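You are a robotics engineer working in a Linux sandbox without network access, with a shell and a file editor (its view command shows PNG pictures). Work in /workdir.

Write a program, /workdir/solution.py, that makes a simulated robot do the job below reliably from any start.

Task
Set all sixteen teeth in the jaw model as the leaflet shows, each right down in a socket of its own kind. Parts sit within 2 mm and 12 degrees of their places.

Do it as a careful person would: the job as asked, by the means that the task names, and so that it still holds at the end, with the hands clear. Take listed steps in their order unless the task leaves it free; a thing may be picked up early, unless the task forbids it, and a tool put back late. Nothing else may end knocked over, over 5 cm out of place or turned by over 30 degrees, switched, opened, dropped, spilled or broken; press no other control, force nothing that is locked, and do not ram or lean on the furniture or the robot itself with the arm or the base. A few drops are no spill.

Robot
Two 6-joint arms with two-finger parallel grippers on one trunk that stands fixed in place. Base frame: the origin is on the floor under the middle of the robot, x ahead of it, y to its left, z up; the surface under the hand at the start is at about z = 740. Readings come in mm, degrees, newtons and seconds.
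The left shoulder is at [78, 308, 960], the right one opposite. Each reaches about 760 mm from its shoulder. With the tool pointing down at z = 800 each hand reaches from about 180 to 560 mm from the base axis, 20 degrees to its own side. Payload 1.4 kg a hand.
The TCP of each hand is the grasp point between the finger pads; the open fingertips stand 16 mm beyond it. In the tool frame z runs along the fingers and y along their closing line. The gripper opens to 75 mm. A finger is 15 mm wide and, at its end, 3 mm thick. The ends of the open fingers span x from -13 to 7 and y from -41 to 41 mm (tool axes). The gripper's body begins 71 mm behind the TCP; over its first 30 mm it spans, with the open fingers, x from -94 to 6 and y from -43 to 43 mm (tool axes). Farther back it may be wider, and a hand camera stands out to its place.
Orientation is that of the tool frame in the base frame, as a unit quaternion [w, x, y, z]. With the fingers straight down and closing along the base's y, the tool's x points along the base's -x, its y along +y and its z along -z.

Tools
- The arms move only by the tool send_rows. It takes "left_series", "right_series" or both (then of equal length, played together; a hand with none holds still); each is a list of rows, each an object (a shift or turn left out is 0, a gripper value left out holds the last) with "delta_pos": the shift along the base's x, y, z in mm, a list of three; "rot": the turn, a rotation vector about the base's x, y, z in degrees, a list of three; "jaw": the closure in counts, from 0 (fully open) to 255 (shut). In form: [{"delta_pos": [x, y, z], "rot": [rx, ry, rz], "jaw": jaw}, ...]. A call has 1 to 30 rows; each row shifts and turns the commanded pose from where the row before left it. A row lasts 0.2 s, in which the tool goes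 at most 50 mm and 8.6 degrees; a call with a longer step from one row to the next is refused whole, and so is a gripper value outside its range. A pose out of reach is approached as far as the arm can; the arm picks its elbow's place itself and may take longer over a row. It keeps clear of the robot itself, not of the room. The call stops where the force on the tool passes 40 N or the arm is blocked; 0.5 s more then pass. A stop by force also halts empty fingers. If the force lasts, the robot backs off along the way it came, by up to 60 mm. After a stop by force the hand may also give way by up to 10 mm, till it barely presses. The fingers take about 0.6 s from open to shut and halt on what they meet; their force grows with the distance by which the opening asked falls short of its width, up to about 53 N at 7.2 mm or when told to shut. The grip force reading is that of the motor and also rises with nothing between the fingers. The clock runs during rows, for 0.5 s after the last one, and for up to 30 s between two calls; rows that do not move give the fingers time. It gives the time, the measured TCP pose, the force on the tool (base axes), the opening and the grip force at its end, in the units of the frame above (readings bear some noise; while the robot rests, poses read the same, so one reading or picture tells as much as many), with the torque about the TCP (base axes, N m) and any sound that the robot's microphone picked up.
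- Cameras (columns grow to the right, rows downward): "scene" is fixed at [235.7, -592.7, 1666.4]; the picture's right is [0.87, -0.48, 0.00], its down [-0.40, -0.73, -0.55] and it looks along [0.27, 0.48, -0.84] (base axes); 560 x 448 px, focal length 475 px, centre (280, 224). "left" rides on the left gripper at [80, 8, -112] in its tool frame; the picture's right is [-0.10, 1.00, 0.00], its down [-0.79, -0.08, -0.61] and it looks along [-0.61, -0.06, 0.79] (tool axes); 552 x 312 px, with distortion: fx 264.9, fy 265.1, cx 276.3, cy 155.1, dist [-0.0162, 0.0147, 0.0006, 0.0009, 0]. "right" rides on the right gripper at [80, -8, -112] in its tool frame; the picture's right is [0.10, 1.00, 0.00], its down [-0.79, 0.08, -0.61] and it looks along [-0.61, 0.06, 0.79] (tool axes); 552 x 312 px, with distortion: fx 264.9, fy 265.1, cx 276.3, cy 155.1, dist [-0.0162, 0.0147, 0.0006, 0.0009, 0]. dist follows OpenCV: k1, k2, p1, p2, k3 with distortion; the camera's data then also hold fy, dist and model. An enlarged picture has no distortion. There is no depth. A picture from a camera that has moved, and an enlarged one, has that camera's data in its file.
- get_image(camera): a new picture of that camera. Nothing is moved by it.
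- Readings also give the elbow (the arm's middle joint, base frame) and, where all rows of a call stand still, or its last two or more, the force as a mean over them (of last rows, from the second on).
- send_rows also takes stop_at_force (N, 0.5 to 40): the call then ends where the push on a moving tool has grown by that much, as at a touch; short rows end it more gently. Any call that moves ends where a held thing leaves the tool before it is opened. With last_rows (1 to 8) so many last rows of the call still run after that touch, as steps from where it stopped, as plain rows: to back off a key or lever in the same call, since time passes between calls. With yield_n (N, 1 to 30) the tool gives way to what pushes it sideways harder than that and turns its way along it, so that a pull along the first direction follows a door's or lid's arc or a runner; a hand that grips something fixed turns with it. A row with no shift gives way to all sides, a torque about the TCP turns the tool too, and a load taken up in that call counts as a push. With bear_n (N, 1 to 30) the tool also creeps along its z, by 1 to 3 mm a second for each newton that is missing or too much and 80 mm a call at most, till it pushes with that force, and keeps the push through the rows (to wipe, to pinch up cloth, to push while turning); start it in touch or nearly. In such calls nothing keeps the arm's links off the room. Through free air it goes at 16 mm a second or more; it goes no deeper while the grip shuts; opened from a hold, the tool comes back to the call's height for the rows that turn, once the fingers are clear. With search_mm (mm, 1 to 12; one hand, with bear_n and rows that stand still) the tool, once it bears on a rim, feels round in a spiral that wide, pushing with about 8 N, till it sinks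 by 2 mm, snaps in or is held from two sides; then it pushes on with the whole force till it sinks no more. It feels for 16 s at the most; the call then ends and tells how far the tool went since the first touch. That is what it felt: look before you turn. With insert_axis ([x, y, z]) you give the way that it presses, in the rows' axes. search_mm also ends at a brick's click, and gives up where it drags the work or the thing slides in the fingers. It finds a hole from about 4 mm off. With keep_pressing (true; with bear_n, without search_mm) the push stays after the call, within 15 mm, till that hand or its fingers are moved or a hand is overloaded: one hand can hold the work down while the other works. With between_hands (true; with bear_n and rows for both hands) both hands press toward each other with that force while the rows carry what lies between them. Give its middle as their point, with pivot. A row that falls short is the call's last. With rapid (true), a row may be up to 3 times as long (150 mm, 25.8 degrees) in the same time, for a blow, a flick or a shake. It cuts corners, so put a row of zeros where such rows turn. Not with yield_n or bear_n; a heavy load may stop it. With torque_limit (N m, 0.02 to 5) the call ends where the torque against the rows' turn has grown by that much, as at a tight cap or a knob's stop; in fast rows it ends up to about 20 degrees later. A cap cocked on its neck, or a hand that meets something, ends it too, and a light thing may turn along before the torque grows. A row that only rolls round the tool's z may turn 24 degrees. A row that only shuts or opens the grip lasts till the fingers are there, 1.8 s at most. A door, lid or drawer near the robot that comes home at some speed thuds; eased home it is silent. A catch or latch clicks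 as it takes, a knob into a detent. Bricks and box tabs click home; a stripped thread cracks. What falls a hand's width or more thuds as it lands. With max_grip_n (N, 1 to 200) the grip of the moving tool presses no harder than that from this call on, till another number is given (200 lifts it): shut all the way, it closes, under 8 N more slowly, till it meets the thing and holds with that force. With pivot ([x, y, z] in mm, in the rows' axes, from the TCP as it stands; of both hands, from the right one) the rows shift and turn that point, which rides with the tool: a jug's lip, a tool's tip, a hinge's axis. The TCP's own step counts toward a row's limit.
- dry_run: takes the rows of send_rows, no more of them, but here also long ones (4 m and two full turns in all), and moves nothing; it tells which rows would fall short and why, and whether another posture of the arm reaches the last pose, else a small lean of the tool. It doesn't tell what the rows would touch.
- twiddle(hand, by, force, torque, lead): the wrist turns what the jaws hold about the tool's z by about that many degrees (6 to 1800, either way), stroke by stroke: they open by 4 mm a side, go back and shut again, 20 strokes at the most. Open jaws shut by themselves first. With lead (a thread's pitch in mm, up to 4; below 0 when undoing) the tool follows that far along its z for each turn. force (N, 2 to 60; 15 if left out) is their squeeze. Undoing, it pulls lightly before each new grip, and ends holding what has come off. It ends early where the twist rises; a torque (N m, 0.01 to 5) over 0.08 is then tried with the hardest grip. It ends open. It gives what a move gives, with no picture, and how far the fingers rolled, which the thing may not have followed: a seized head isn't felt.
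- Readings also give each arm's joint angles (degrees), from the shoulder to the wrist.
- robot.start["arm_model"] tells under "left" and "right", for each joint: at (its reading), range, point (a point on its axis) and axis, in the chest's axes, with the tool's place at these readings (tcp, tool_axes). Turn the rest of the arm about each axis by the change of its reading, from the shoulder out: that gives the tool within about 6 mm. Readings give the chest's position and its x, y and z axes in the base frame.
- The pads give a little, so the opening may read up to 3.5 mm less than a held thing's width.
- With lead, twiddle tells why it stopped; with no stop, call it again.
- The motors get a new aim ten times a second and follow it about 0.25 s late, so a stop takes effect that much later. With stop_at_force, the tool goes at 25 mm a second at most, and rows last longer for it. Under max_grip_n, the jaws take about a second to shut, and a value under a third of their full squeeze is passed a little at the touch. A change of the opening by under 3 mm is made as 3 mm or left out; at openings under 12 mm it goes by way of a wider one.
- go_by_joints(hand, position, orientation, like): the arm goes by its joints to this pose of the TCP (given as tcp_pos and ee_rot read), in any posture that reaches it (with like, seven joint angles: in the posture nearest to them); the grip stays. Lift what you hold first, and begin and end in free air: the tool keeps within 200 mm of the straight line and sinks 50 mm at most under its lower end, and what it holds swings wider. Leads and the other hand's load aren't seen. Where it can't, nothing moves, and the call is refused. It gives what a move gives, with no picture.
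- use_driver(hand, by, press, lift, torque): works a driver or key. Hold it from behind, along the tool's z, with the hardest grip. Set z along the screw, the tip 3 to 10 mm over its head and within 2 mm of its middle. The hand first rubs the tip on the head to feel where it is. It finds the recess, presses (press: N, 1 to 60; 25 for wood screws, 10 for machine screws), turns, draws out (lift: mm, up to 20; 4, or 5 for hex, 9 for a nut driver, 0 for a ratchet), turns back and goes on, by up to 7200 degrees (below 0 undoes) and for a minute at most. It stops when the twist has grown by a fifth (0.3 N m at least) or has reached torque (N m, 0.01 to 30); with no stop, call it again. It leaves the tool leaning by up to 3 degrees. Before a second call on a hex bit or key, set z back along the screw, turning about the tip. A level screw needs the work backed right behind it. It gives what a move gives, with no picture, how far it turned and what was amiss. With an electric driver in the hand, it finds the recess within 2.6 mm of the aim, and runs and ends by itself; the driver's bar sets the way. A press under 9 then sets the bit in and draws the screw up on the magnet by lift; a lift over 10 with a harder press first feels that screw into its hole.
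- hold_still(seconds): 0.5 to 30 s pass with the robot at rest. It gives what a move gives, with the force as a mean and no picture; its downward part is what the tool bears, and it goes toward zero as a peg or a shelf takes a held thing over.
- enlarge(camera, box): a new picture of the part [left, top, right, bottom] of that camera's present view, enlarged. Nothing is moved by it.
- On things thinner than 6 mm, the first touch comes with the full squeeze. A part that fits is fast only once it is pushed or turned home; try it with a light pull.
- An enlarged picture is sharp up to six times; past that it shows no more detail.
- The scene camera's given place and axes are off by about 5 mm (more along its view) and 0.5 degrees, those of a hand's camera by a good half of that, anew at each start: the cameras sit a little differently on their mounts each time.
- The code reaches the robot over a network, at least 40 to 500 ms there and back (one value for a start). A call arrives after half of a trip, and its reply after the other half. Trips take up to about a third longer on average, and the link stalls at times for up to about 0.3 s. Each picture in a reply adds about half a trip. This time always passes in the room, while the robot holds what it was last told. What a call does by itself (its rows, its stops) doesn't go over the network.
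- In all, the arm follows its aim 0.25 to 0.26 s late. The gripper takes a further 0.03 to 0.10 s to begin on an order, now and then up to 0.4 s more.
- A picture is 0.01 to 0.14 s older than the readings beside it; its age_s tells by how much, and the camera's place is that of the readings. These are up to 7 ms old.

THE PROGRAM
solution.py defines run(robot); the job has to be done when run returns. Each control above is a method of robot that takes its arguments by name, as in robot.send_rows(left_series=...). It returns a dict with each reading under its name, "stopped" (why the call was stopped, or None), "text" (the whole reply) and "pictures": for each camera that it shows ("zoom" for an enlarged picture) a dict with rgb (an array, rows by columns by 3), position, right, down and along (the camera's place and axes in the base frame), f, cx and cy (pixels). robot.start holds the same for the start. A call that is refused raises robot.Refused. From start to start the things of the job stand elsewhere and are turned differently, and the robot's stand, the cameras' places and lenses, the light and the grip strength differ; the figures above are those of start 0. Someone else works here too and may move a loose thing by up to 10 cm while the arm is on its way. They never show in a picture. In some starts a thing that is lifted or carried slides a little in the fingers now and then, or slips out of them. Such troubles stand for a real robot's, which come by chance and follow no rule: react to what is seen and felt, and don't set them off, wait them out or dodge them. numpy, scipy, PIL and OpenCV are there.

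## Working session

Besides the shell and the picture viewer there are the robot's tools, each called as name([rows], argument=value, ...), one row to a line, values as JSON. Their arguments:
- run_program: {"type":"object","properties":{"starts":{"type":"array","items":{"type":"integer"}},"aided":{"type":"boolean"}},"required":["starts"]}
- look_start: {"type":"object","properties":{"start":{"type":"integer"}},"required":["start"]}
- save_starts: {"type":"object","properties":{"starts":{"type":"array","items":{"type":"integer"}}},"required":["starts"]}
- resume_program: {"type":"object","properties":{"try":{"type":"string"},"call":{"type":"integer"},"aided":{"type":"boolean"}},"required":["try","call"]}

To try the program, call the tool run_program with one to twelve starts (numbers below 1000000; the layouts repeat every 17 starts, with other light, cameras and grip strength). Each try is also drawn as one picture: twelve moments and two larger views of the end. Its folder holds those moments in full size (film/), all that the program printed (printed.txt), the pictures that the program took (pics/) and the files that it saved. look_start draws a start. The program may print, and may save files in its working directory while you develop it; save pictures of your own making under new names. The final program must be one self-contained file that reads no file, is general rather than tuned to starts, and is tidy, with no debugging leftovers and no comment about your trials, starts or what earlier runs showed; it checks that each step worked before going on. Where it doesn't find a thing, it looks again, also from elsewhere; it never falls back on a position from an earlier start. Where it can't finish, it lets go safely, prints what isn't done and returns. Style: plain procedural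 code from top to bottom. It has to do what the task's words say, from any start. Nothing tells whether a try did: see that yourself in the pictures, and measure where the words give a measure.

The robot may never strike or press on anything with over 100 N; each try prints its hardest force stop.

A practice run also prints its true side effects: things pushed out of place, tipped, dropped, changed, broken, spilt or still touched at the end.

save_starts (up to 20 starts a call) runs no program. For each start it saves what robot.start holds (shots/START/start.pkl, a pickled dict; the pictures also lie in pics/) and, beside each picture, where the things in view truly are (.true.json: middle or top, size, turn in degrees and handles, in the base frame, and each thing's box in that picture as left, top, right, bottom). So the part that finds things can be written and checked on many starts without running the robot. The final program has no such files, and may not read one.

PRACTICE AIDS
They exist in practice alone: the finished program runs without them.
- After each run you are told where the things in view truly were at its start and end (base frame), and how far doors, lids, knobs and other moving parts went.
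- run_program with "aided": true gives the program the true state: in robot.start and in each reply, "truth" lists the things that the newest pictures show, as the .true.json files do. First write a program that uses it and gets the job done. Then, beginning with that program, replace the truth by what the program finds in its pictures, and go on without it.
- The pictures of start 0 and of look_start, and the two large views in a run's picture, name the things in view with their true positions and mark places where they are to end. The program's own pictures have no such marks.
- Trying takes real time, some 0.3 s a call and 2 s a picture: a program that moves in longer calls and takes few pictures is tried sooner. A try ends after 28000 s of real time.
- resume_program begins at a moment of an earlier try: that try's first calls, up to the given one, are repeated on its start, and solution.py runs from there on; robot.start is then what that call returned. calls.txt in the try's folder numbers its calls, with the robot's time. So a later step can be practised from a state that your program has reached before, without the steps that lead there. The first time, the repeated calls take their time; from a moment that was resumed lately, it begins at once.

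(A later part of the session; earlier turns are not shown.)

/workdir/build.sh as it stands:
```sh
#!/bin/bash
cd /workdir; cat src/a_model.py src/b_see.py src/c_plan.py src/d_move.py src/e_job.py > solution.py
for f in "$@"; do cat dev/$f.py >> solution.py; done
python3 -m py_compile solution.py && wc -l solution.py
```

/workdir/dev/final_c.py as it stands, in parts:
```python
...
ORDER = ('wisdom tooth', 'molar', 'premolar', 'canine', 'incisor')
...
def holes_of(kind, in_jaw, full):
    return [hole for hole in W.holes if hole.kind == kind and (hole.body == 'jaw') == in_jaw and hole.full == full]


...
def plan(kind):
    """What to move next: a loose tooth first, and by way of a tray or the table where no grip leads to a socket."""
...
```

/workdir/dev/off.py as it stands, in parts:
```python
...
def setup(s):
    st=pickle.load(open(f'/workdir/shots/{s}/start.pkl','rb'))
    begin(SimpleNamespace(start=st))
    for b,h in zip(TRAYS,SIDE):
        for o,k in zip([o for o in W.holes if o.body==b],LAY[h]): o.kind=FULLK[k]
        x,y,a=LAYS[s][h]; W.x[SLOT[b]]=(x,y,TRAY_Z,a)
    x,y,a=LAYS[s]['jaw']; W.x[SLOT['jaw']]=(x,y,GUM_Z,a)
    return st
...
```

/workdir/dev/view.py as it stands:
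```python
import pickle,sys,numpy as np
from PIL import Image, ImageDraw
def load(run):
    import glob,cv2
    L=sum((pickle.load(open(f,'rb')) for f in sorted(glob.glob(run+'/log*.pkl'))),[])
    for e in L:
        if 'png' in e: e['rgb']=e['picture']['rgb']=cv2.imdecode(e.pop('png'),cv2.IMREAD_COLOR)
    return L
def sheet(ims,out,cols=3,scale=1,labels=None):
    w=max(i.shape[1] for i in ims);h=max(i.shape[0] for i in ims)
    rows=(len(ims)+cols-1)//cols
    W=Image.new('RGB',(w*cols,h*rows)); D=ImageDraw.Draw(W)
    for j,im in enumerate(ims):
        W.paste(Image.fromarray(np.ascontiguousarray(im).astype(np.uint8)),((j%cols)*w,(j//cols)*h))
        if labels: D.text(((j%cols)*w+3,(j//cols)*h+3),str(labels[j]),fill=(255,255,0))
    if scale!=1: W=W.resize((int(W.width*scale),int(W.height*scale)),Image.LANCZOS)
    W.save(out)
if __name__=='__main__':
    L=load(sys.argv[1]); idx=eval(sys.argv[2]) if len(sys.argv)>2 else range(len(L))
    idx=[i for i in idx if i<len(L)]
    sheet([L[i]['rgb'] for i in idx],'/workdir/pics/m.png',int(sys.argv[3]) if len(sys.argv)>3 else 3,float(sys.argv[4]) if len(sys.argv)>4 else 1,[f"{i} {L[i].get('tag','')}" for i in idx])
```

View /tmp/a.png

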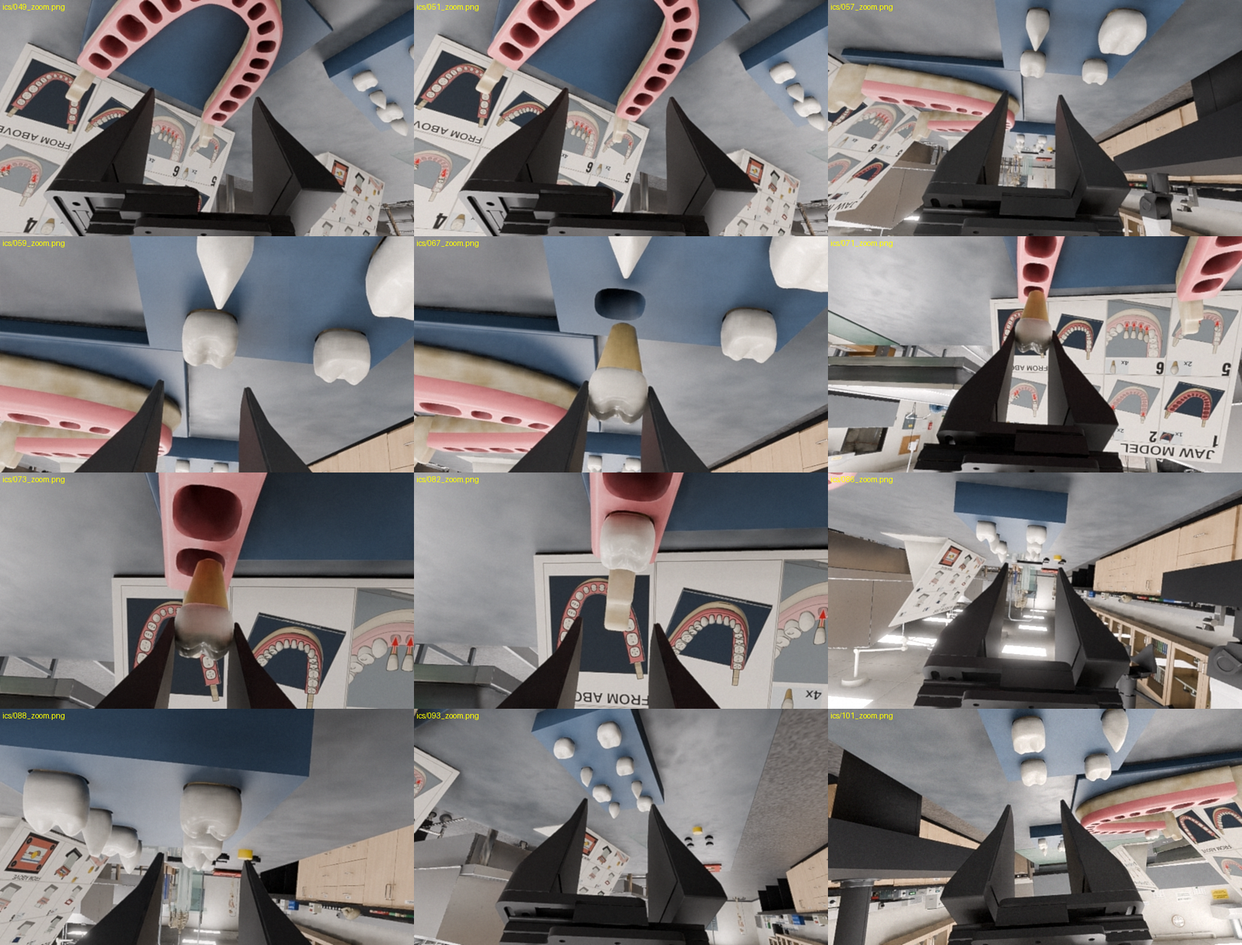

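View /workdir/runs/042_start10208/film.png

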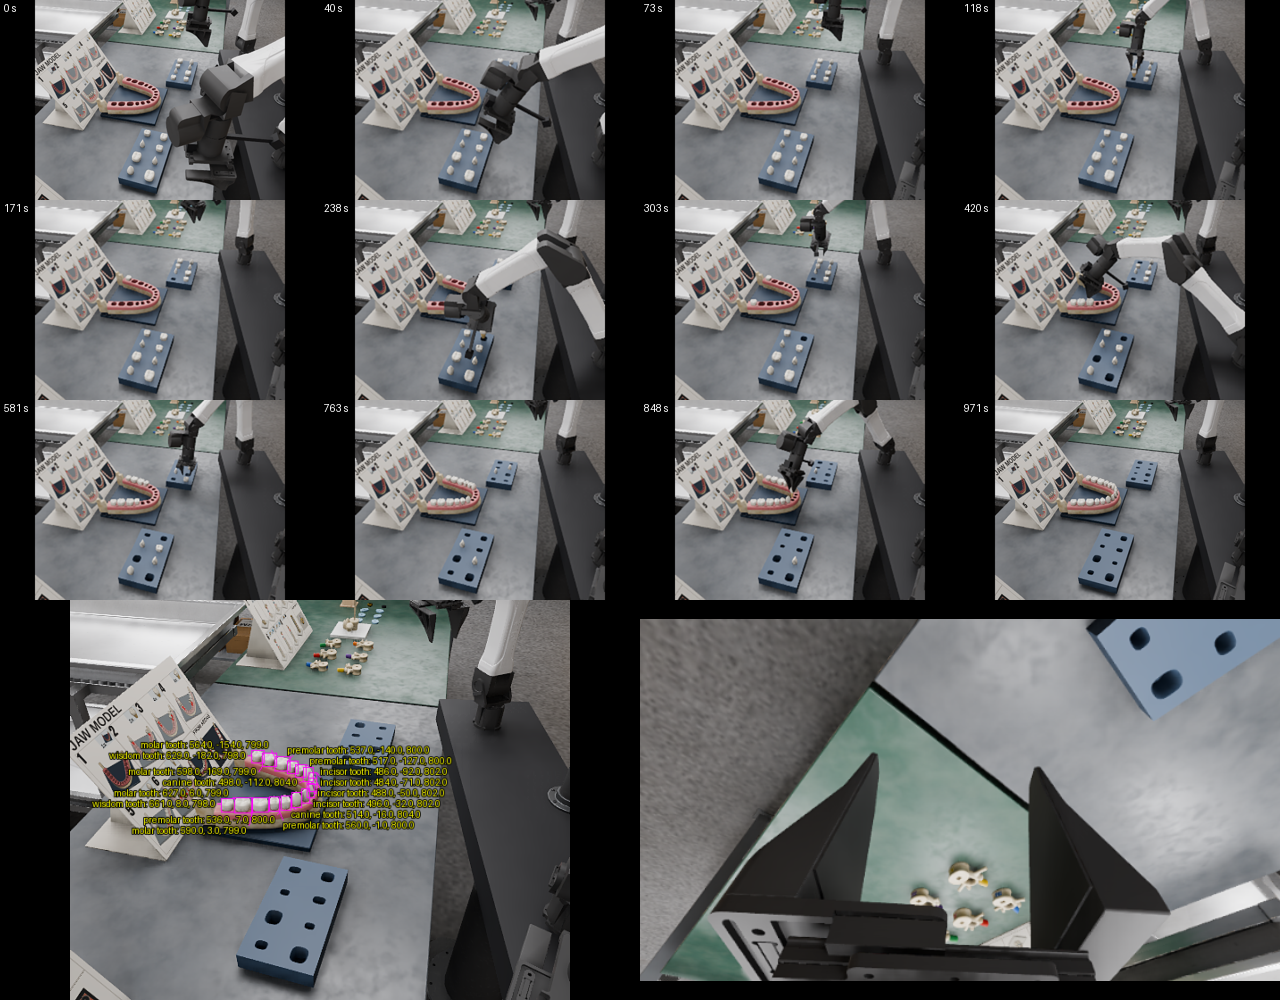

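run_program(starts=[10212,10213,10214,10215,10216,271828,314159,577215,141421,693147,836660,447213])

```text
start 10212: the program ran to its end; ended at 806 s after 480 calls; force stops 0; side effects: none; picture: runs/043_start10212/film.png
truly, at the start (base frame, mm): incisor tooth middle [430.0, -304.0, 776.0], turned -105.0 degrees; incisor tooth middle [514.0, 291.0, 776.0], turned -94.0 degrees; incisor tooth middle [576.0, 228.0, 776.0], turned -94.0 degrees; incisor tooth middle [508.0, -265.0, 776.0], turned -105.0 degrees; canine tooth middle [584.0, 344.0, 778.0], turned -94.0 degrees; canine tooth middle [415.0, -360.0, 778.0], turned -105.0 degrees; premolar tooth middle [510.0, 233.0, 774.0], turned -94.0 degrees; premolar tooth middle [459.0, -192.0, 774.0], turned -105.0 degrees; premolar tooth middle [494.0, -321.0, 774.0], turned -105.0 degrees; premolar tooth middle [572.0, 171.0, 774.0], turned -94.0 degrees; molar tooth middle [519.0, 349.0, 773.0], turned -94.0 degrees; molar tooth middle [479.0, -377.0, 773.0], turned -105.0 degrees; molar tooth middle [445.0, -248.0, 773.0], turned -105.0 degrees; molar tooth middle [580.0, 286.0, 773.0], turned -94.0 degrees; wisdom tooth middle [523.0, -209.0, 772.0], turned -105.0 degrees; wisdom tooth middle [506.0, 175.0, 772.0], turned -94.0 degrees
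truly, at the end (base frame, mm): incisor tooth middle [493.0, 4.0, 802.0], turned -98.0 degrees; incisor tooth middle [499.0, -37.0, 802.0], turned 114.0 degrees; incisor tooth middle [493.0, -17.0, 802.0], turned -83.0 degrees; incisor tooth middle [499.0, 24.0, 802.0], turned -115.0 degrees; canine tooth middle [514.0, 42.0, 804.0], turned -142.0 degrees; canine tooth middle [513.0, -55.0, 804.0], turned 142.0 degrees; premolar tooth middle [557.0, 64.0, 800.0], turned 20.0 degrees; premolar tooth middle [534.0, -68.0, 800.0], turned 154.0 degrees; premolar tooth middle [556.0, -78.0, 800.0], turned 160.0 degrees; premolar tooth middle [535.0, 54.0, 800.0], turned 26.0 degrees; molar tooth middle [622.0, 81.0, 799.0], turned -167.0 degrees; molar tooth middle [585.0, -87.0, 799.0], turned 164.0 degrees; molar tooth middle [621.0, -97.0, 799.0], turned 167.0 degrees; molar tooth middle [586.0, 73.0, 799.0], turned -165.0 degrees; wisdom tooth middle [653.0, -103.0, 798.0], turned 167.0 degrees; wisdom tooth middle [655.0, 88.0, 798.0], turned 12.0 degrees
All sixteen teeth are set.

start 10213: the program ran to its end; ended at 764 s after 430 calls; force stops 0; side effects: none; picture: runs/043_start10213/film.png
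truly, at the start (base frame, mm): incisor tooth middle [497.0, -208.0, 776.0], turned -96.0 degrees; incisor tooth middle [455.0, 466.0, 776.0], turned -88.0 degrees; incisor tooth middle [523.0, 410.0, 776.0], turned -88.0 degrees; incisor tooth middle [569.0, -157.0, 776.0], turned -96.0 degrees; canine tooth middle [519.0, 526.0, 778.0], turned -88.0 degrees; canine tooth middle [491.0, -265.0, 778.0], turned -96.0 degrees; premolar tooth middle [457.0, 408.0, 774.0], turned -88.0 degrees; premolar tooth middle [509.0, -92.0, 774.0], turned -96.0 degrees; premolar tooth middle [563.0, -214.0, 774.0], turned -96.0 degrees; premolar tooth middle [525.0, 352.0, 774.0], turned -88.0 degrees; molar tooth middle [453.0, 524.0, 773.0], turned -88.0 degrees; molar tooth middle [557.0, -272.0, 773.0], turned -96.0 degrees; molar tooth middle [503.0, -150.0, 773.0], turned -96.0 degrees; molar tooth middle [521.0, 468.0, 773.0], turned -88.0 degrees; wisdom tooth middle [574.0, -99.0, 772.0], turned -96.0 degrees; wisdom tooth middle [459.0, 350.0, 772.0], turned -88.0 degrees
truly, at the end (base frame, mm): incisor tooth middle [498.0, 134.0, 802.0], turned -84.0 degrees; incisor tooth middle [503.0, 113.0, 802.0], turned 112.0 degrees; incisor tooth middle [514.0, 95.0, 802.0], turned 129.0 degrees; incisor tooth middle [499.0, 155.0, 802.0], turned -101.0 degrees; canine tooth middle [532.0, 81.0, 804.0], turned 155.0 degrees; canine tooth middle [509.0, 175.0, 804.0], turned -129.0 degrees; premolar tooth middle [555.0, 74.0, 800.0], turned 167.0 degrees; premolar tooth middle [579.0, 70.0, 800.0], turned 173.0 degrees; premolar tooth middle [526.0, 192.0, 800.0], turned -140.0 degrees; premolar tooth middle [546.0, 207.0, 800.0], turned -147.0 degrees; molar tooth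 middle [604.0, 240.0, 799.0], turned -153.0 degrees; molar tooth middle [610.0, 68.0, 799.0], turned 179.0 degrees; molar tooth middle [572.0, 223.0, 799.0], turned 29.0 degrees; molar tooth middle [647.0, 68.0, 799.0], turned -180.0 degrees; wisdom tooth middle [634.0, 256.0, 798.0], turned -153.0 degrees; wisdom tooth middle [680.0, 69.0, 798.0], turned -179.0 degrees
All sixteen teeth are set.

start 10214: the program ran to its end; ended at 1122 s after 967 calls; force stops 0; side effects: none; picture: runs/043_start10214/film.png
truly, at the start (base frame, mm): incisor tooth middle [432.0, -387.0, 776.0], turned -124.0 degrees; incisor tooth middle [548.0, 217.0, 776.0], turned -83.0 degrees; incisor tooth middle [620.0, 167.0, 776.0], turned -83.0 degrees; incisor tooth middle [519.0, -376.0, 776.0], turned -124.0 degrees; canine tooth middle [607.0, 282.0, 778.0], turned -83.0 degrees; canine tooth middle [399.0, -435.0, 778.0], turned -124.0 degrees; premolar tooth middle [555.0, 160.0, 774.0], turned -83.0 degrees; premolar tooth middle [486.0, -424.0, 774.0], turned -124.0 degrees; premolar tooth middle [627.0, 110.0, 774.0], turned -83.0 degrees; molar tooth middle [541.0, 275.0, 773.0], turned -83.0 degrees; molar tooth middle [454.0, -472.0, 773.0], turned -124.0 degrees; molar tooth middle [464.0, -339.0, 773.0], turned -124.0 degrees; molar tooth middle [613.0, 225.0, 773.0], turned -83.0 degrees; wisdom tooth middle [551.0, -328.0, 772.0], turned -124.0 degrees; wisdom tooth middle [561.0, 102.0, 772.0], turned -83.0 degrees; yellow filler cap middle [476.0, 600.0, 748.0], turned -12.0 degrees
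truly, at the end (base frame, mm): incisor tooth middle [431.0, -387.0, 776.0], turned -124.0 degrees; incisor tooth middle [548.0, 217.0, 776.0], turned -83.0 degrees; incisor tooth middle [620.0, 167.0, 776.0], turned -83.0 degrees; incisor tooth middle [518.0, -376.0, 776.0], turned -124.0 degrees; canine tooth middle [607.0, 283.0, 778.0], turned -83.0 degrees; canine tooth middle [399.0, -435.0, 778.0], turned -124.0 degrees; premolar tooth middle [555.0, 160.0, 774.0], turned -83.0 degrees; premolar tooth middle [496.0, -291.0, 774.0], turned -124.0 degrees; premolar tooth middle [486.0, -424.0, 774.0], turned -124.0 degrees; premolar tooth middle [627.0, 110.0, 774.0], turned -83.0 degrees; molar tooth middle [541.0, 275.0, 773.0], turned -83.0 degrees; molar tooth middle [453.0, -472.0, 773.0], turned -124.0 degrees; molar tooth middle [463.0, -339.0, 773.0], turned -124.0 degrees; molar tooth middle [613.0, 225.0, 773.0], turned -83.0 degrees; wisdom tooth middle [550.0, -328.0, 772.0], turned -124.0 degrees; wisdom tooth middle [633.0, -206.0, 798.0], turned -25.0 degrees
Not set: 1 x wisdom tooth, 4 x molar, 4 x premolar, 2 x canine, 4 x incisor

start 10215: the program ran to its end; ended at 710 s after 431 calls; force stops 0; side effects: none; picture: runs/043_start10215/film.png
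truly, at the start (base frame, mm): incisor tooth middle [536.0, -325.0, 776.0], turned -103.0 degrees; incisor tooth middle [507.0, 329.0, 776.0], turned -103.0 degrees; incisor tooth middle [558.0, 258.0, 776.0], turned -103.0 degrees; incisor tooth middle [614.0, -283.0, 776.0], turned -103.0 degrees; canine tooth middle [584.0, 371.0, 778.0], turned -103.0 degrees; canine tooth middle [523.0, -381.0, 778.0], turned -103.0 degrees; premolar tooth middle [494.0, 273.0, 774.0], turned -103.0 degrees; premolar tooth middle [563.0, -212.0, 774.0], turned -103.0 degrees; premolar tooth middle [601.0, -340.0, 774.0], turned -103.0 degrees; premolar tooth middle [546.0, 202.0, 774.0], turned -103.0 degrees; molar tooth middle [520.0, 386.0, 773.0], turned -103.0 degrees; molar tooth middle [588.0, -396.0, 773.0], turned -103.0 degrees; molar tooth middle [550.0, -268.0, 773.0], turned -103.0 degrees; molar tooth middle [571.0, 315.0, 773.0], turned -103.0 degrees; wisdom tooth middle [627.0, -227.0, 772.0], turned -103.0 degrees; wisdom tooth middle [481.0, 216.0, 772.0], turned -103.0 degrees
truly, at the end (base frame, mm): incisor tooth middle [506.0, 30.0, 802.0], turned -118.0 degrees; incisor tooth middle [499.0, -11.0, 802.0], turned 95.0 degrees; incisor tooth middle [503.0, -32.0, 802.0], turned 113.0 degrees; incisor tooth middle [500.0, 10.0, 802.0], turned -101.0 degrees; canine tooth middle [521.0, 47.0, 804.0], turned -144.0 degrees; canine tooth middle [517.0, -50.0, 804.0], turned 140.0 degrees; premolar tooth middle [565.0, 67.0, 800.0], turned -162.0 degrees; premolar tooth middle [560.0, -74.0, 800.0], turned 158.0 degrees; premolar tooth middle [538.0, -63.0, 800.0], turned 152.0 degrees; premolar tooth middle [543.0, 59.0, 800.0], turned -156.0 degrees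; molar tooth middle [594.0, 75.0, 799.0], turned -167.0 degrees; molar tooth middle [589.0, -84.0, 799.0], turned 162.0 degrees; molar tooth middle [624.0, -94.0, 799.0], turned 165.0 degrees; molar tooth middle [631.0, 83.0, 799.0], turned -169.0 degrees; wisdom tooth middle [656.0, -103.0, 798.0], turned 164.0 degrees; wisdom tooth middle [664.0, 89.0, 798.0], turned -170.0 degrees
All sixteen teeth are set.

start 10216: the program ran to its end; ended at 793 s after 442 calls; force stops 0; side effects: none; picture: runs/043_start10216/film.png
truly, at the start (base frame, mm): incisor tooth middle [383.0, -367.0, 776.0], turned -120.0 degrees; incisor tooth middle [510.0, 288.0, 776.0], turned -127.0 degrees; incisor tooth middle [528.0, 202.0, 776.0], turned -127.0 degrees; incisor tooth middle [469.0, -349.0, 776.0], turned -120.0 degrees; canine tooth middle [598.0, 294.0, 778.0], turned -127.0 degrees; canine tooth middle [354.0, -417.0, 778.0], turned -120.0 degrees; premolar tooth middle [475.0, 242.0, 774.0], turned -127.0 degrees; premolar tooth middle [440.0, -266.0, 774.0], turned -120.0 degrees; premolar tooth middle [440.0, -400.0, 774.0], turned -120.0 degrees; premolar tooth middle [493.0, 156.0, 774.0], turned -127.0 degrees; molar tooth middle [546.0, 334.0, 773.0], turned -127.0 degrees; molar tooth middle [411.0, -450.0, 773.0], turned -120.0 degrees; molar tooth middle [411.0, -316.0, 773.0], turned -120.0 degrees; molar tooth middle [563.0, 248.0, 773.0], turned -127.0 degrees; wisdom tooth middle [498.0, -299.0, 772.0], turned -120.0 degrees; wisdom tooth middle [440.0, 196.0, 772.0], turned -127.0 degrees
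truly, at the end (base frame, mm): incisor tooth middle [502.0, -52.0, 802.0], turned -105.0 degrees; incisor tooth middle [503.0, -94.0, 802.0], turned 109.0 degrees; incisor tooth middle [500.0, -73.0, 802.0], turned 91.0 degrees; incisor tooth middle [510.0, -33.0, 802.0], turned -122.0 degrees; canine tooth middle [516.0, -113.0, 804.0], turned 136.0 degrees; canine tooth middle [526.0, -17.0, 804.0], turned 32.0 degrees; premolar tooth middle [549.0, -7.0, 800.0], turned -159.0 degrees; premolar tooth middle [536.0, -128.0, 800.0], turned 148.0 degrees; premolar tooth middle [557.0, -140.0, 800.0], turned 154.0 degrees; premolar tooth middle [572.0, 0.0, 800.0], turned -167.0 degrees; molar tooth middle [602.0, 6.0, 799.0], turned -171.0 degrees; molar tooth middle [619.0, -165.0, 799.0], turned 161.0 degrees; molar tooth middle [585.0, -152.0, 799.0], turned 158.0 degrees; molar tooth middle [638.0, 12.0, 799.0], turned -175.0 degrees; wisdom tooth middle [651.0, -176.0, 798.0], turned 161.0 degrees; wisdom tooth middle [671.0, 15.0, 798.0], turned -174.0 degrees
All sixteen teeth are set.

start 271828: the program ran to its end; ended at 963 s after 530 calls; force stops 0; side effects: none; picture: runs/043_start271828/film.png
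truly, at the start (base frame, mm): incisor tooth middle [536.0, -325.0, 776.0], turned -103.0 degrees; incisor tooth middle [507.0, 329.0, 776.0], turned -103.0 degrees; incisor tooth middle [558.0, 258.0, 776.0], turned -103.0 degrees; incisor tooth middle [614.0, -283.0, 776.0], turned -103.0 degrees; canine tooth middle [584.0, 371.0, 778.0], turned -103.0 degrees; canine tooth middle [523.0, -381.0, 778.0], turned -103.0 degrees; premolar tooth middle [494.0, 273.0, 774.0], turned -103.0 degrees; premolar tooth middle [563.0, -212.0, 774.0], turned -103.0 degrees; premolar tooth middle [601.0, -340.0, 774.0], turned -103.0 degrees; premolar tooth middle [546.0, 202.0, 774.0], turned -103.0 degrees; molar tooth middle [520.0, 386.0, 773.0], turned -103.0 degrees; molar tooth middle [588.0, -396.0, 773.0], turned -103.0 degrees; molar tooth middle [550.0, -268.0, 773.0], turned -103.0 degrees; molar tooth middle [571.0, 315.0, 773.0], turned -103.0 degrees; wisdom tooth middle [627.0, -227.0, 772.0], turned -103.0 degrees; wisdom tooth middle [481.0, 216.0, 772.0], turned -103.0 degrees
truly, at the end (base frame, mm): incisor tooth middle [506.0, 29.0, 802.0], turned -117.0 degrees; incisor tooth middle [499.0, -11.0, 802.0], turned 95.0 degrees; incisor tooth middle [504.0, -32.0, 802.0], turned 113.0 degrees; incisor tooth middle [500.0, 10.0, 802.0], turned -101.0 degrees; canine tooth middle [521.0, 47.0, 804.0], turned -145.0 degrees; canine tooth middle [517.0, -50.0, 804.0], turned 140.0 degrees; premolar tooth middle [543.0, 58.0, 800.0], turned -156.0 degrees; premolar tooth middle [560.0, -74.0, 800.0], turned 158.0 degrees; premolar tooth middle [538.0, -63.0, 800.0], turned 151.0 degrees; premolar tooth middle [565.0, 67.0, 800.0], turned -162.0 degrees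; molar tooth middle [594.0, 75.0, 799.0], turned -167.0 degrees; molar tooth middle [624.0, -95.0, 799.0], turned 164.0 degrees; molar tooth middle [589.0, -84.0, 799.0], turned -17.0 degrees; molar tooth middle [631.0, 83.0, 799.0], turned -169.0 degrees; wisdom tooth middle [656.0, -103.0, 798.0], turned 165.0 degrees; wisdom tooth middle [664.0, 89.0, 798.0], turned -170.0 degrees
wisdom tooth: held so, the tooth does not reach its place
molar: the tooth slipped from the fingers
molar: the tooth slipped from the fingers
All sixteen teeth are set.

start 314159: the program ran to its end; ended at 975 s after 437 calls; force stops 0; side effects: none; picture: runs/043_start314159/film.png
truly, at the start (base frame, mm): incisor tooth middle [382.0, -367.0, 776.0], turned -120.0 degrees; incisor tooth middle [510.0, 288.0, 776.0], turned -127.0 degrees; incisor tooth middle [528.0, 202.0, 776.0], turned -127.0 degrees; incisor tooth middle [469.0, -349.0, 776.0], turned -120.0 degrees; canine tooth middle [598.0, 294.0, 778.0], turned -127.0 degrees; canine tooth middle [354.0, -417.0, 778.0], turned -120.0 degrees; premolar tooth middle [475.0, 242.0, 774.0], turned -127.0 degrees; premolar tooth middle [440.0, -266.0, 774.0], turned -120.0 degrees; premolar tooth middle [440.0, -400.0, 774.0], turned -120.0 degrees; premolar tooth middle [493.0, 156.0, 774.0], turned -127.0 degrees; molar tooth middle [546.0, 334.0, 773.0], turned -127.0 degrees; molar tooth middle [411.0, -450.0, 773.0], turned -120.0 degrees; molar tooth middle [411.0, -316.0, 773.0], turned -120.0 degrees; molar tooth middle [563.0, 248.0, 773.0], turned -127.0 degrees; wisdom tooth middle [498.0, -299.0, 772.0], turned -120.0 degrees; wisdom tooth middle [440.0, 196.0, 772.0], turned -127.0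 degrees
truly, at the end (base frame, mm): incisor tooth middle [502.0, -52.0, 802.0], turned -104.0 degrees; incisor tooth middle [500.0, -73.0, 802.0], turned 91.0 degrees; incisor tooth middle [503.0, -94.0, 802.0], turned 109.0 degrees; incisor tooth middle [510.0, -33.0, 802.0], turned -122.0 degrees; canine tooth middle [516.0, -113.0, 804.0], turned 136.0 degrees; canine tooth middle [526.0, -17.0, 804.0], turned 31.0 degrees; premolar tooth middle [549.0, -7.0, 800.0], turned -160.0 degrees; premolar tooth middle [535.0, -128.0, 800.0], turned 148.0 degrees; premolar tooth middle [556.0, -140.0, 800.0], turned 154.0 degrees; premolar tooth middle [572.0, 1.0, 800.0], turned -166.0 degrees; molar tooth middle [602.0, 6.0, 799.0], turned -171.0 degrees; molar tooth middle [619.0, -165.0, 799.0], turned 160.0 degrees; molar tooth middle [584.0, -152.0, 799.0], turned 158.0 degrees; molar tooth middle [638.0, 12.0, 799.0], turned -173.0 degrees; wisdom tooth middle [651.0, -176.0, 798.0], turned 158.0 degrees; wisdom tooth middle [671.0, 15.0, 798.0], turned -174.0 degrees
All sixteen teeth are set.

start 577215: the program ran to its end; ended at 1051 s after 891 calls; force stops 0; side effects: none; picture: runs/043_start577215/film.png
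truly, at the start (base frame, mm): incisor tooth middle [432.0, -387.0, 776.0], turned -124.0 degrees; incisor tooth middle [548.0, 217.0, 776.0], turned -83.0 degrees; incisor tooth middle [620.0, 167.0, 776.0], turned -83.0 degrees; incisor tooth middle [519.0, -376.0, 776.0], turned -124.0 degrees; canine tooth middle [607.0, 282.0, 778.0], turned -83.0 degrees; canine tooth middle [399.0, -435.0, 778.0], turned -124.0 degrees; premolar tooth middle [555.0, 160.0, 774.0], turned -83.0 degrees; premolar tooth middle [497.0, -291.0, 774.0], turned -124.0 degrees; premolar tooth middle [486.0, -424.0, 774.0], turned -124.0 degrees; premolar tooth middle [627.0, 110.0, 774.0], turned -83.0 degrees; molar tooth middle [541.0, 275.0, 773.0], turned -83.0 degrees; molar tooth middle [454.0, -472.0, 773.0], turned -124.0 degrees; molar tooth middle [464.0, -339.0, 773.0], turned -124.0 degrees; molar tooth middle [613.0, 225.0, 773.0], turned -83.0 degrees; wisdom tooth middle [551.0, -328.0, 772.0], turned -124.0 degrees; wisdom tooth middle [561.0, 102.0, 772.0], turned -83.0 degrees
truly, at the end (base frame, mm): incisor tooth middle [431.0, -387.0, 776.0], turned -124.0 degrees; incisor tooth middle [548.0, 217.0, 776.0], turned -83.0 degrees; incisor tooth middle [620.0, 167.0, 776.0], turned -83.0 degrees; incisor tooth middle [518.0, -376.0, 776.0], turned -124.0 degrees; canine tooth middle [607.0, 282.0, 778.0], turned -83.0 degrees; canine tooth middle [399.0, -435.0, 778.0], turned -124.0 degrees; premolar tooth middle [555.0, 160.0, 774.0], turned -83.0 degrees; premolar tooth middle [496.0, -291.0, 774.0], turned -124.0 degrees; premolar tooth middle [486.0, -424.0, 774.0], turned -124.0 degrees; premolar tooth middle [627.0, 110.0, 774.0], turned -83.0 degrees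; molar tooth middle [541.0, 275.0, 773.0], turned -83.0 degrees; molar tooth middle [454.0, -472.0, 773.0], turned -124.0 degrees; molar tooth middle [463.0, -339.0, 773.0], turned -124.0 degrees; molar tooth middle [613.0, 225.0, 773.0], turned -83.0 degrees; wisdom tooth middle [551.0, -328.0, 772.0], turned -124.0 degrees; wisdom tooth middle [633.0, -206.0, 798.0], turned -25.0 degrees
Not set: 1 x wisdom tooth, 4 x molar, 4 x premolar, 2 x canine, 4 x incisor

start 141421: the program ran to its end; ended at 822 s after 466 calls; force stops 0; side effects: none; picture: runs/043_start141421/film.png
truly, at the start (base frame, mm): incisor tooth middle [536.0, -325.0, 776.0], turned -103.0 degrees; incisor tooth middle [507.0, 329.0, 776.0], turned -103.0 degrees; incisor tooth middle [558.0, 258.0, 776.0], turned -103.0 degrees; incisor tooth middle [614.0, -283.0, 776.0], turned -103.0 degrees; canine tooth middle [584.0, 371.0, 778.0], turned -103.0 degrees; canine tooth middle [523.0, -381.0, 778.0], turned -103.0 degrees; premolar tooth middle [494.0, 273.0, 774.0], turned -103.0 degrees; premolar tooth middle [563.0, -212.0, 774.0], turned -103.0 degrees; premolar tooth middle [601.0, -340.0, 774.0], turned -103.0 degrees; premolar tooth middle [546.0, 202.0, 774.0], turned -103.0 degrees; molar tooth middle [520.0, 386.0, 773.0], turned -103.0 degrees; molar tooth middle [588.0, -396.0, 773.0], turned -103.0 degrees; molar tooth middle [550.0, -268.0, 773.0], turned -103.0 degrees; molar tooth middle [571.0, 315.0, 773.0], turned -103.0 degrees; wisdom tooth middle [627.0, -227.0, 772.0], turned -103.0 degrees; wisdom tooth middle [481.0, 216.0, 772.0], turned -103.0 degrees
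truly, at the end (base frame, mm): incisor tooth middle [506.0, 30.0, 802.0], turned -117.0 degrees; incisor tooth middle [499.0, -11.0, 802.0], turned 95.0 degrees; incisor tooth middle [503.0, -32.0, 802.0], turned 113.0 degrees; incisor tooth middle [499.0, 10.0, 802.0], turned -101.0 degrees; canine tooth middle [521.0, 46.0, 804.0], turned -145.0 degrees; canine tooth middle [517.0, -50.0, 804.0], turned 142.0 degrees; premolar tooth middle [565.0, 67.0, 800.0], turned -163.0 degrees; premolar tooth middle [560.0, -74.0, 800.0], turned 158.0 degrees; premolar tooth middle [538.0, -63.0, 800.0], turned 151.0 degrees; premolar tooth middle [543.0, 59.0, 800.0], turned -156.0 degrees; molar tooth middle [594.0, 75.0, 799.0], turned -167.0 degrees; molar tooth middle [588.0, -84.0, 799.0], turned 163.0 degrees; molar tooth middle [624.0, -95.0, 799.0], turned 165.0 degrees; molar tooth middle [631.0, 83.0, 799.0], turned -170.0 degrees; wisdom tooth middle [656.0, -103.0, 798.0], turned 166.0 degrees; wisdom tooth middle [664.0, 89.0, 798.0], turned -169.0 degrees
All sixteen teeth are set.

start 693147: the program ran to its end; ended at 817 s after 457 calls; force stops 0; side effects: none; picture: runs/043_start693147/film.png
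truly, at the start (base frame, mm): incisor tooth middle [485.0, -255.0, 776.0], turned -90.0 degrees; incisor tooth middle [436.0, 394.0, 776.0], turned -113.0 degrees; incisor tooth middle [473.0, 314.0, 776.0], turned -113.0 degrees; incisor tooth middle [551.0, -197.0, 776.0], turned -90.0 degrees; canine tooth middle [520.0, 421.0, 778.0], turned -113.0 degrees; canine tooth middle [485.0, -313.0, 778.0], turned -90.0 degrees; premolar tooth middle [413.0, 341.0, 774.0], turned -113.0 degrees; premolar tooth middle [485.0, -139.0, 774.0], turned -90.0 degrees; premolar tooth middle [551.0, -255.0, 774.0], turned -90.0 degrees; premolar tooth middle [450.0, 261.0, 774.0], turned -113.0 degrees; molar tooth middle [459.0, 447.0, 773.0], turned -113.0 degrees; molar tooth middle [551.0, -313.0, 773.0], turned -90.0 degrees; molar tooth middle [485.0, -197.0, 773.0], turned -90.0 degrees; molar tooth middle [496.0, 368.0, 773.0], turned -113.0 degrees; wisdom tooth middle [551.0, -139.0, 772.0], turned -90.0 degrees; wisdom tooth middle [390.0, 287.0, 772.0], turned -113.0 degrees
truly, at the end (base frame, mm): incisor tooth middle [509.0, 90.0, 802.0], turned -111.0 degrees; incisor tooth middle [507.0, 48.0, 802.0], turned 102.0 degrees; incisor tooth middle [514.0, 29.0, 802.0], turned 121.0 degrees; incisor tooth middle [505.0, 69.0, 802.0], turned -93.0 degrees; canine tooth middle [530.0, 12.0, 804.0], turned 147.0 degrees; canine tooth middle [522.0, 109.0, 804.0], turned 42.0 degrees; premolar tooth middle [542.0, 123.0, 800.0], turned -149.0 degrees; premolar tooth middle [575.0, -6.0, 800.0], turned 165.0 degrees; premolar tooth middle [552.0, 1.0, 800.0], turned 159.0 degrees; premolar tooth middle [563.0, 135.0, 800.0], turned -155.0 degrees; molar tooth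 middle [591.0, 146.0, 799.0], turned -160.0 degrees; molar tooth middle [605.0, -12.0, 799.0], turned -10.0 degrees; molar tooth middle [642.0, -19.0, 799.0], turned 172.0 degrees; molar tooth middle [627.0, 158.0, 799.0], turned -162.0 degrees; wisdom tooth middle [658.0, 168.0, 798.0], turned -163.0 degrees; wisdom tooth middle [675.0, -23.0, 798.0], turned 172.0 degrees
All sixteen teeth are set.

start 836660: the program ran to its end; ended at 800 s after 435 calls; force stops 0; side effects: none; picture: runs/043_start836660/film.png
truly, at the start (base frame, mm): incisor tooth middle [496.0, -308.0, 776.0], turned -81.0 degrees; incisor tooth middle [521.0, 378.0, 776.0], turned -63.0 degrees; incisor tooth middle [606.0, 355.0, 776.0], turned -63.0 degrees; incisor tooth middle [552.0, -241.0, 776.0], turned -81.0 degrees; canine tooth middle [554.0, 459.0, 778.0], turned -63.0 degrees; canine tooth middle [505.0, -365.0, 778.0], turned -81.0 degrees; premolar tooth middle [547.0, 326.0, 774.0], turned -63.0 degrees; premolar tooth middle [478.0, -194.0, 774.0], turned -81.0 degrees; premolar tooth middle [561.0, -298.0, 774.0], turned -81.0 degrees; premolar tooth middle [632.0, 303.0, 774.0], turned -63.0 degrees; molar tooth middle [495.0, 429.0, 773.0], turned -63.0 degrees; molar tooth middle [570.0, -355.0, 773.0], turned -81.0 degrees; molar tooth middle [487.0, -251.0, 773.0], turned -81.0 degrees; molar tooth middle [580.0, 407.0, 773.0], turned -63.0 degrees; wisdom tooth middle [543.0, -183.0, 772.0], turned -81.0 degrees; wisdom tooth middle [573.0, 274.0, 772.0], turned -63.0 degrees
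truly, at the end (base frame, mm): incisor tooth middle [494.0, 55.0, 802.0], turned 86.0 degrees; incisor tooth middle [495.0, 35.0, 802.0], turned -80.0 degrees; incisor tooth middle [502.0, 15.0, 802.0], turned -62.0 degrees; incisor tooth middle [499.0, 76.0, 802.0], turned 67.0 degrees; canine tooth middle [517.0, -2.0, 804.0], turned -35.0 degrees; canine tooth middle [513.0, 94.0, 804.0], turned 40.0 degrees; premolar tooth middle [533.0, 108.0, 800.0], turned 29.0 degrees; premolar tooth middle [539.0, -14.0, 800.0], turned 156.0 degrees; premolar tooth middle [561.0, -22.0, 800.0], turned -17.0 degrees; premolar tooth middle [555.0, 118.0, 800.0], turned 22.0 degrees; molar tooth middle [584.0, 129.0, 799.0], turned 18.0 degrees; molar tooth middle [627.0, -38.0, 799.0], turned -11.0 degrees; molar tooth middle [591.0, -30.0, 799.0], turned -13.0 degrees; molar tooth middle [619.0, 139.0, 799.0], turned 16.0 degrees; wisdom tooth middle [660.0, -44.0, 798.0], turned -10.0 degrees; wisdom tooth middle [651.0, 148.0, 798.0], turned 15.0 degrees
All sixteen teeth are set.

start 447213: the program ran to its end; ended at 693 s after 430 calls; force stops 0; side effects: none; picture: runs/043_start447213/film.png
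truly, at the start (base frame, mm): incisor tooth middle [458.0, -216.0, 776.0], turned -66.0 degrees; incisor tooth middle [363.0, 407.0, 776.0], turned -42.0 degrees; incisor tooth middle [450.0, 417.0, 776.0], turned -42.0 degrees; incisor tooth middle [495.0, -136.0, 776.0], turned -66.0 degrees; canine tooth middle [365.0, 495.0, 778.0], turned -42.0 degrees; canine tooth middle [482.0, -269.0, 778.0], turned -66.0 degrees; premolar tooth middle [406.0, 368.0, 774.0], turned -42.0 degrees; premolar tooth middle [411.0, -111.0, 774.0], turned -66.0 degrees; premolar tooth middle [519.0, -189.0, 774.0], turned -66.0 degrees; premolar tooth middle [493.0, 378.0, 774.0], turned -42.0 degrees; molar tooth middle [320.0, 446.0, 773.0], turned -42.0 degrees; molar tooth middle [543.0, -242.0, 773.0], turned -66.0 degrees; molar tooth middle [435.0, -164.0, 773.0], turned -66.0 degrees; molar tooth middle [407.0, 456.0, 773.0], turned -42.0 degrees; wisdom tooth middle [471.0, -84.0, 772.0], turned -66.0 degrees; wisdom tooth middle [449.0, 329.0, 772.0], turned -42.0 degrees
truly, at the end (base frame, mm): incisor tooth middle [482.0, 149.0, 802.0], turned 76.0 degrees; incisor tooth middle [480.0, 128.0, 802.0], turned -87.0 degrees; incisor tooth middle [485.0, 107.0, 802.0], turned -71.0 degrees; incisor tooth middle [494.0, 89.0, 802.0], turned -54.0 degrees; canine tooth middle [511.0, 74.0, 804.0], turned -27.0 degrees; canine tooth middle [493.0, 169.0, 804.0], turned 49.0 degrees; premolar tooth middle [511.0, 186.0, 800.0], turned 37.0 degrees; premolar tooth middle [535.0, 66.0, 800.0], turned -15.0 degrees; premolar tooth middle [558.0, 60.0, 800.0], turned -10.0 degrees; premolar tooth middle [531.0, 199.0, 800.0], turned 31.0 degrees; molar tooth middle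 [558.0, 214.0, 799.0], turned 26.0 degrees; molar tooth middle [589.0, 57.0, 799.0], turned -4.0 degrees; molar tooth middle [625.0, 56.0, 799.0], turned -2.0 degrees; molar tooth middle [591.0, 230.0, 799.0], turned 24.0 degrees; wisdom tooth middle [659.0, 55.0, 798.0], turned -2.0 degrees; wisdom tooth middle [622.0, 243.0, 798.0], turned 24.0 degrees
All sixteen teeth are set.
```

View /workdir/runs/043_start10214/film.png

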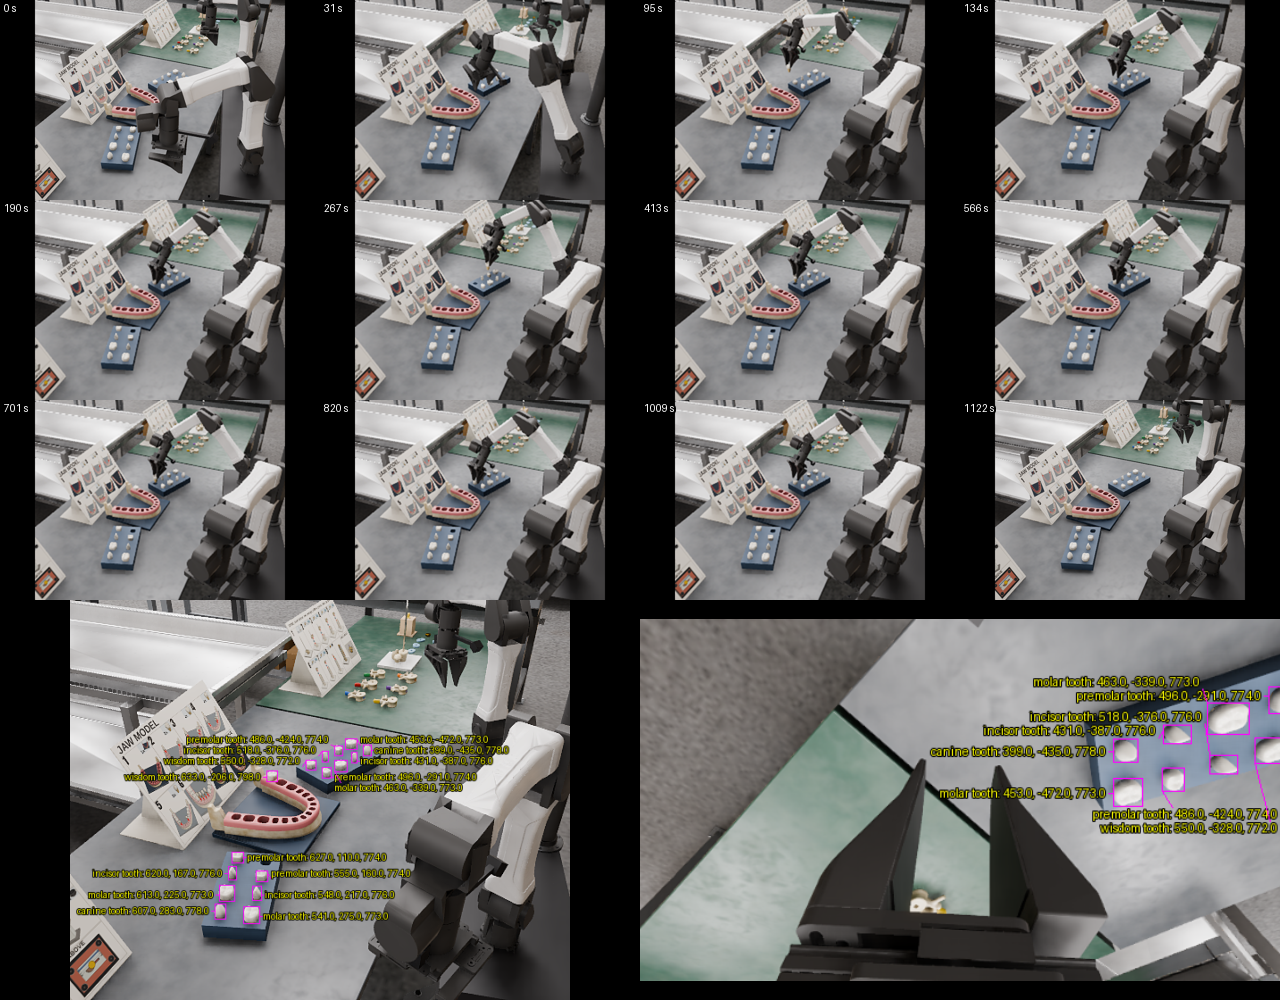

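```bash
cd /workdir && cat > dev/t90.py <<'EOF'
exec(open('/workdir/dev/off.py').read())
for s in range(17):
    setup(s); out=[]
    for kind in ORDER:
        n=0
        while holes_of(kind,True,False) and n<8:
            n+=1; m=plan(kind)
            if not m: out.append('NONE'); break
            m.source.full=False; m.target.full=True
            out.append(f"{m.hand[0]}{m.cost:.1f}"+('' if m.target.body=='jaw' else 'T'))
    print(s,' '.join(out),flush=True)
EOF
python3 dev/t90.py; diff dev/final_c.py solution.py | head -150 | grep -c .; ls -d runs/*_start{14,31,3414,6814} 2>/dev/null
```

```text
0 r0.9 l6.2 r0.7 l2.8 r0.7 l5.7 r0.5 l0.9 r0.9 l4.5 r0.5 l3.7 r0.5 l1.0 r0.5 l3.7
1 r1.1 l1.2 r0.8 l0.9 r0.6 l0.7 r0.6 l0.6 r0.5 l0.6 r0.5 l0.6 r0.6 l0.6 r0.5 l0.6
2 l3.0 r5.3 l1.2 r2.0 r1.1 l1.1 l0.7 r1.0 l0.8 r1.0 r0.8 l1.0 l0.7 r0.8 l0.7 r1.2
3 r1.0 r2.5 r0.6 r0.8 l1.3 l2.1 r0.5 l1.1 r0.5 l2.9 r0.6 l0.9 r0.6 l0.9 r0.6 l1.3
4 r0.9 l4.3 r0.7 l1.2 r0.5 l1.0 r0.5 l0.8 r0.5 l0.8 r0.5 l0.8 r0.6 l0.7 r0.5 l0.7
5 l0.8 r3.9 l0.8 r1.3 l0.5 r1.1 r0.9 l1.2 l0.5 r0.9 l0.7 r0.8 r0.8 l0.9 l0.5 r0.8
6 l2.8 l3.9 l0.7 r1.7 l0.6 r1.5 l0.5 r1.0 l0.5 r1.0 l0.5 r0.9 l0.6 r0.8 l0.5 r1.0
7 l0.8 l1.5 l0.5 l0.9 l0.5 r1.6 l0.5 r1.1 l0.5 l0.5 l0.5 r1.1 r0.9 l1.1 l0.5 l0.5
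8 r0.8 r2.5 r0.6 l1.3 l1.0 r1.1 r0.5 l0.9 r0.8 l0.9 l0.8 r1.0 l0.8 r1.2 r0.5 l0.8
9 l2.9 l3.5 l0.8 r1.7 l0.5 r1.2 l0.6 r1.0 l0.5 r1.0 r0.9 l1.0 l0.6 r0.8 l0.5 r1.1
10 r1.0 l6.4 r0.8 l4.2 r0.6 l1.3 r0.5 l1.0 r0.5 l1.7 r0.5 l2.6 r0.6 l0.8 r0.5 l2.5
11 l0.7 l1.2 l0.5 l0.9 l0.8 r1.3 l0.5 r1.1 l0.5 l0.5 l0.5 r0.9 l0.8 r0.9 l0.5 l0.6
12 l1.3 r1.4 r0.9 l2.3 l0.7 r0.7 r0.6 l1.1 r0.6 l0.6 r0.6 l1.1 r0.6 l0.6 r0.5 l1.4
13 l1.5 l2.9 l0.5 l1.0 r1.6 l1.7 l0.5 r1.4 l0.5 r1.3 l0.5 r1.1 l0.5 r1.1 l0.5 r1.6
14 r2.8 r4.1 r0.5 l1.5 r0.5 l2.8 r0.5 l0.9 r0.5 l2.9 r0.5 l2.5 r0.6 l0.8 r0.5 l3.0
15 l1.4 r5.1 l0.9 r1.0 l0.7 r3.2 l0.6 r0.7 l0.6 r2.5 l0.6 r0.7 l0.6 r0.6 l0.6 r2.5
16 r0.9 l3.8 r0.7 l2.0 r0.6 l1.1 r0.5 l1.0 r0.5 r0.9 r0.6 l0.9 r0.6 l0.8 r0.6 l1.0
124
runs/014_start31
runs/024_start3414
runs/029_start6814
runs/038_start3414
```

```bash
cd /workdir && cat > dev/e22.py <<'EOF'

def experiment(robot):
    """The job, ended after a few picks."""
    global pick
    inner = pick; count = [0]
    def pick(move):
        count[0] += 1
        if count[0] > 4: raise robot.Refused('enough')
        inner(move)
    _run(robot)
EOF
./build.sh hooks e22; for r in 024_start3414 029_start6814 038_start3414; do grep -E "^PICK|PLACE" runs/$r/trace.txt 2>/dev/null | head -4 | cut -c1-200; done
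```

```text
1630 solution.py
PICK call 39 t 79.5 right tray 1#19:wis -> jaw#15:wis grip rot [-100.84  100.84   41.77] open 37 cost 2.7 seat [551.88 104.45 775.96] axis [0. 0. 1.] -> [ 623.52 -204.38  802.  ]
  PLACE cost [0.52] at [0. 0. 4.] rot [0. 0. 0.] gap 26.0
PICK call 64 t 116.9 right loose(root 27.7) -> None grip rot [-72.59  97.62   2.08] open 56 cost 17.6 seat [668.71 -44.74 766.3 ] axis [-0.68 -0.7   0.21] -> None
PICK call 93 t 175.4 right loose(root 27.7) -> jaw#15:wis grip rot [100.84 100.84 -41.77] open 37 cost 2.7 seat [306.37 -81.8  751.96] axis [ 0.68 -0.7   0.22] -> [ 623.63 -204.2   801.4 ]
```

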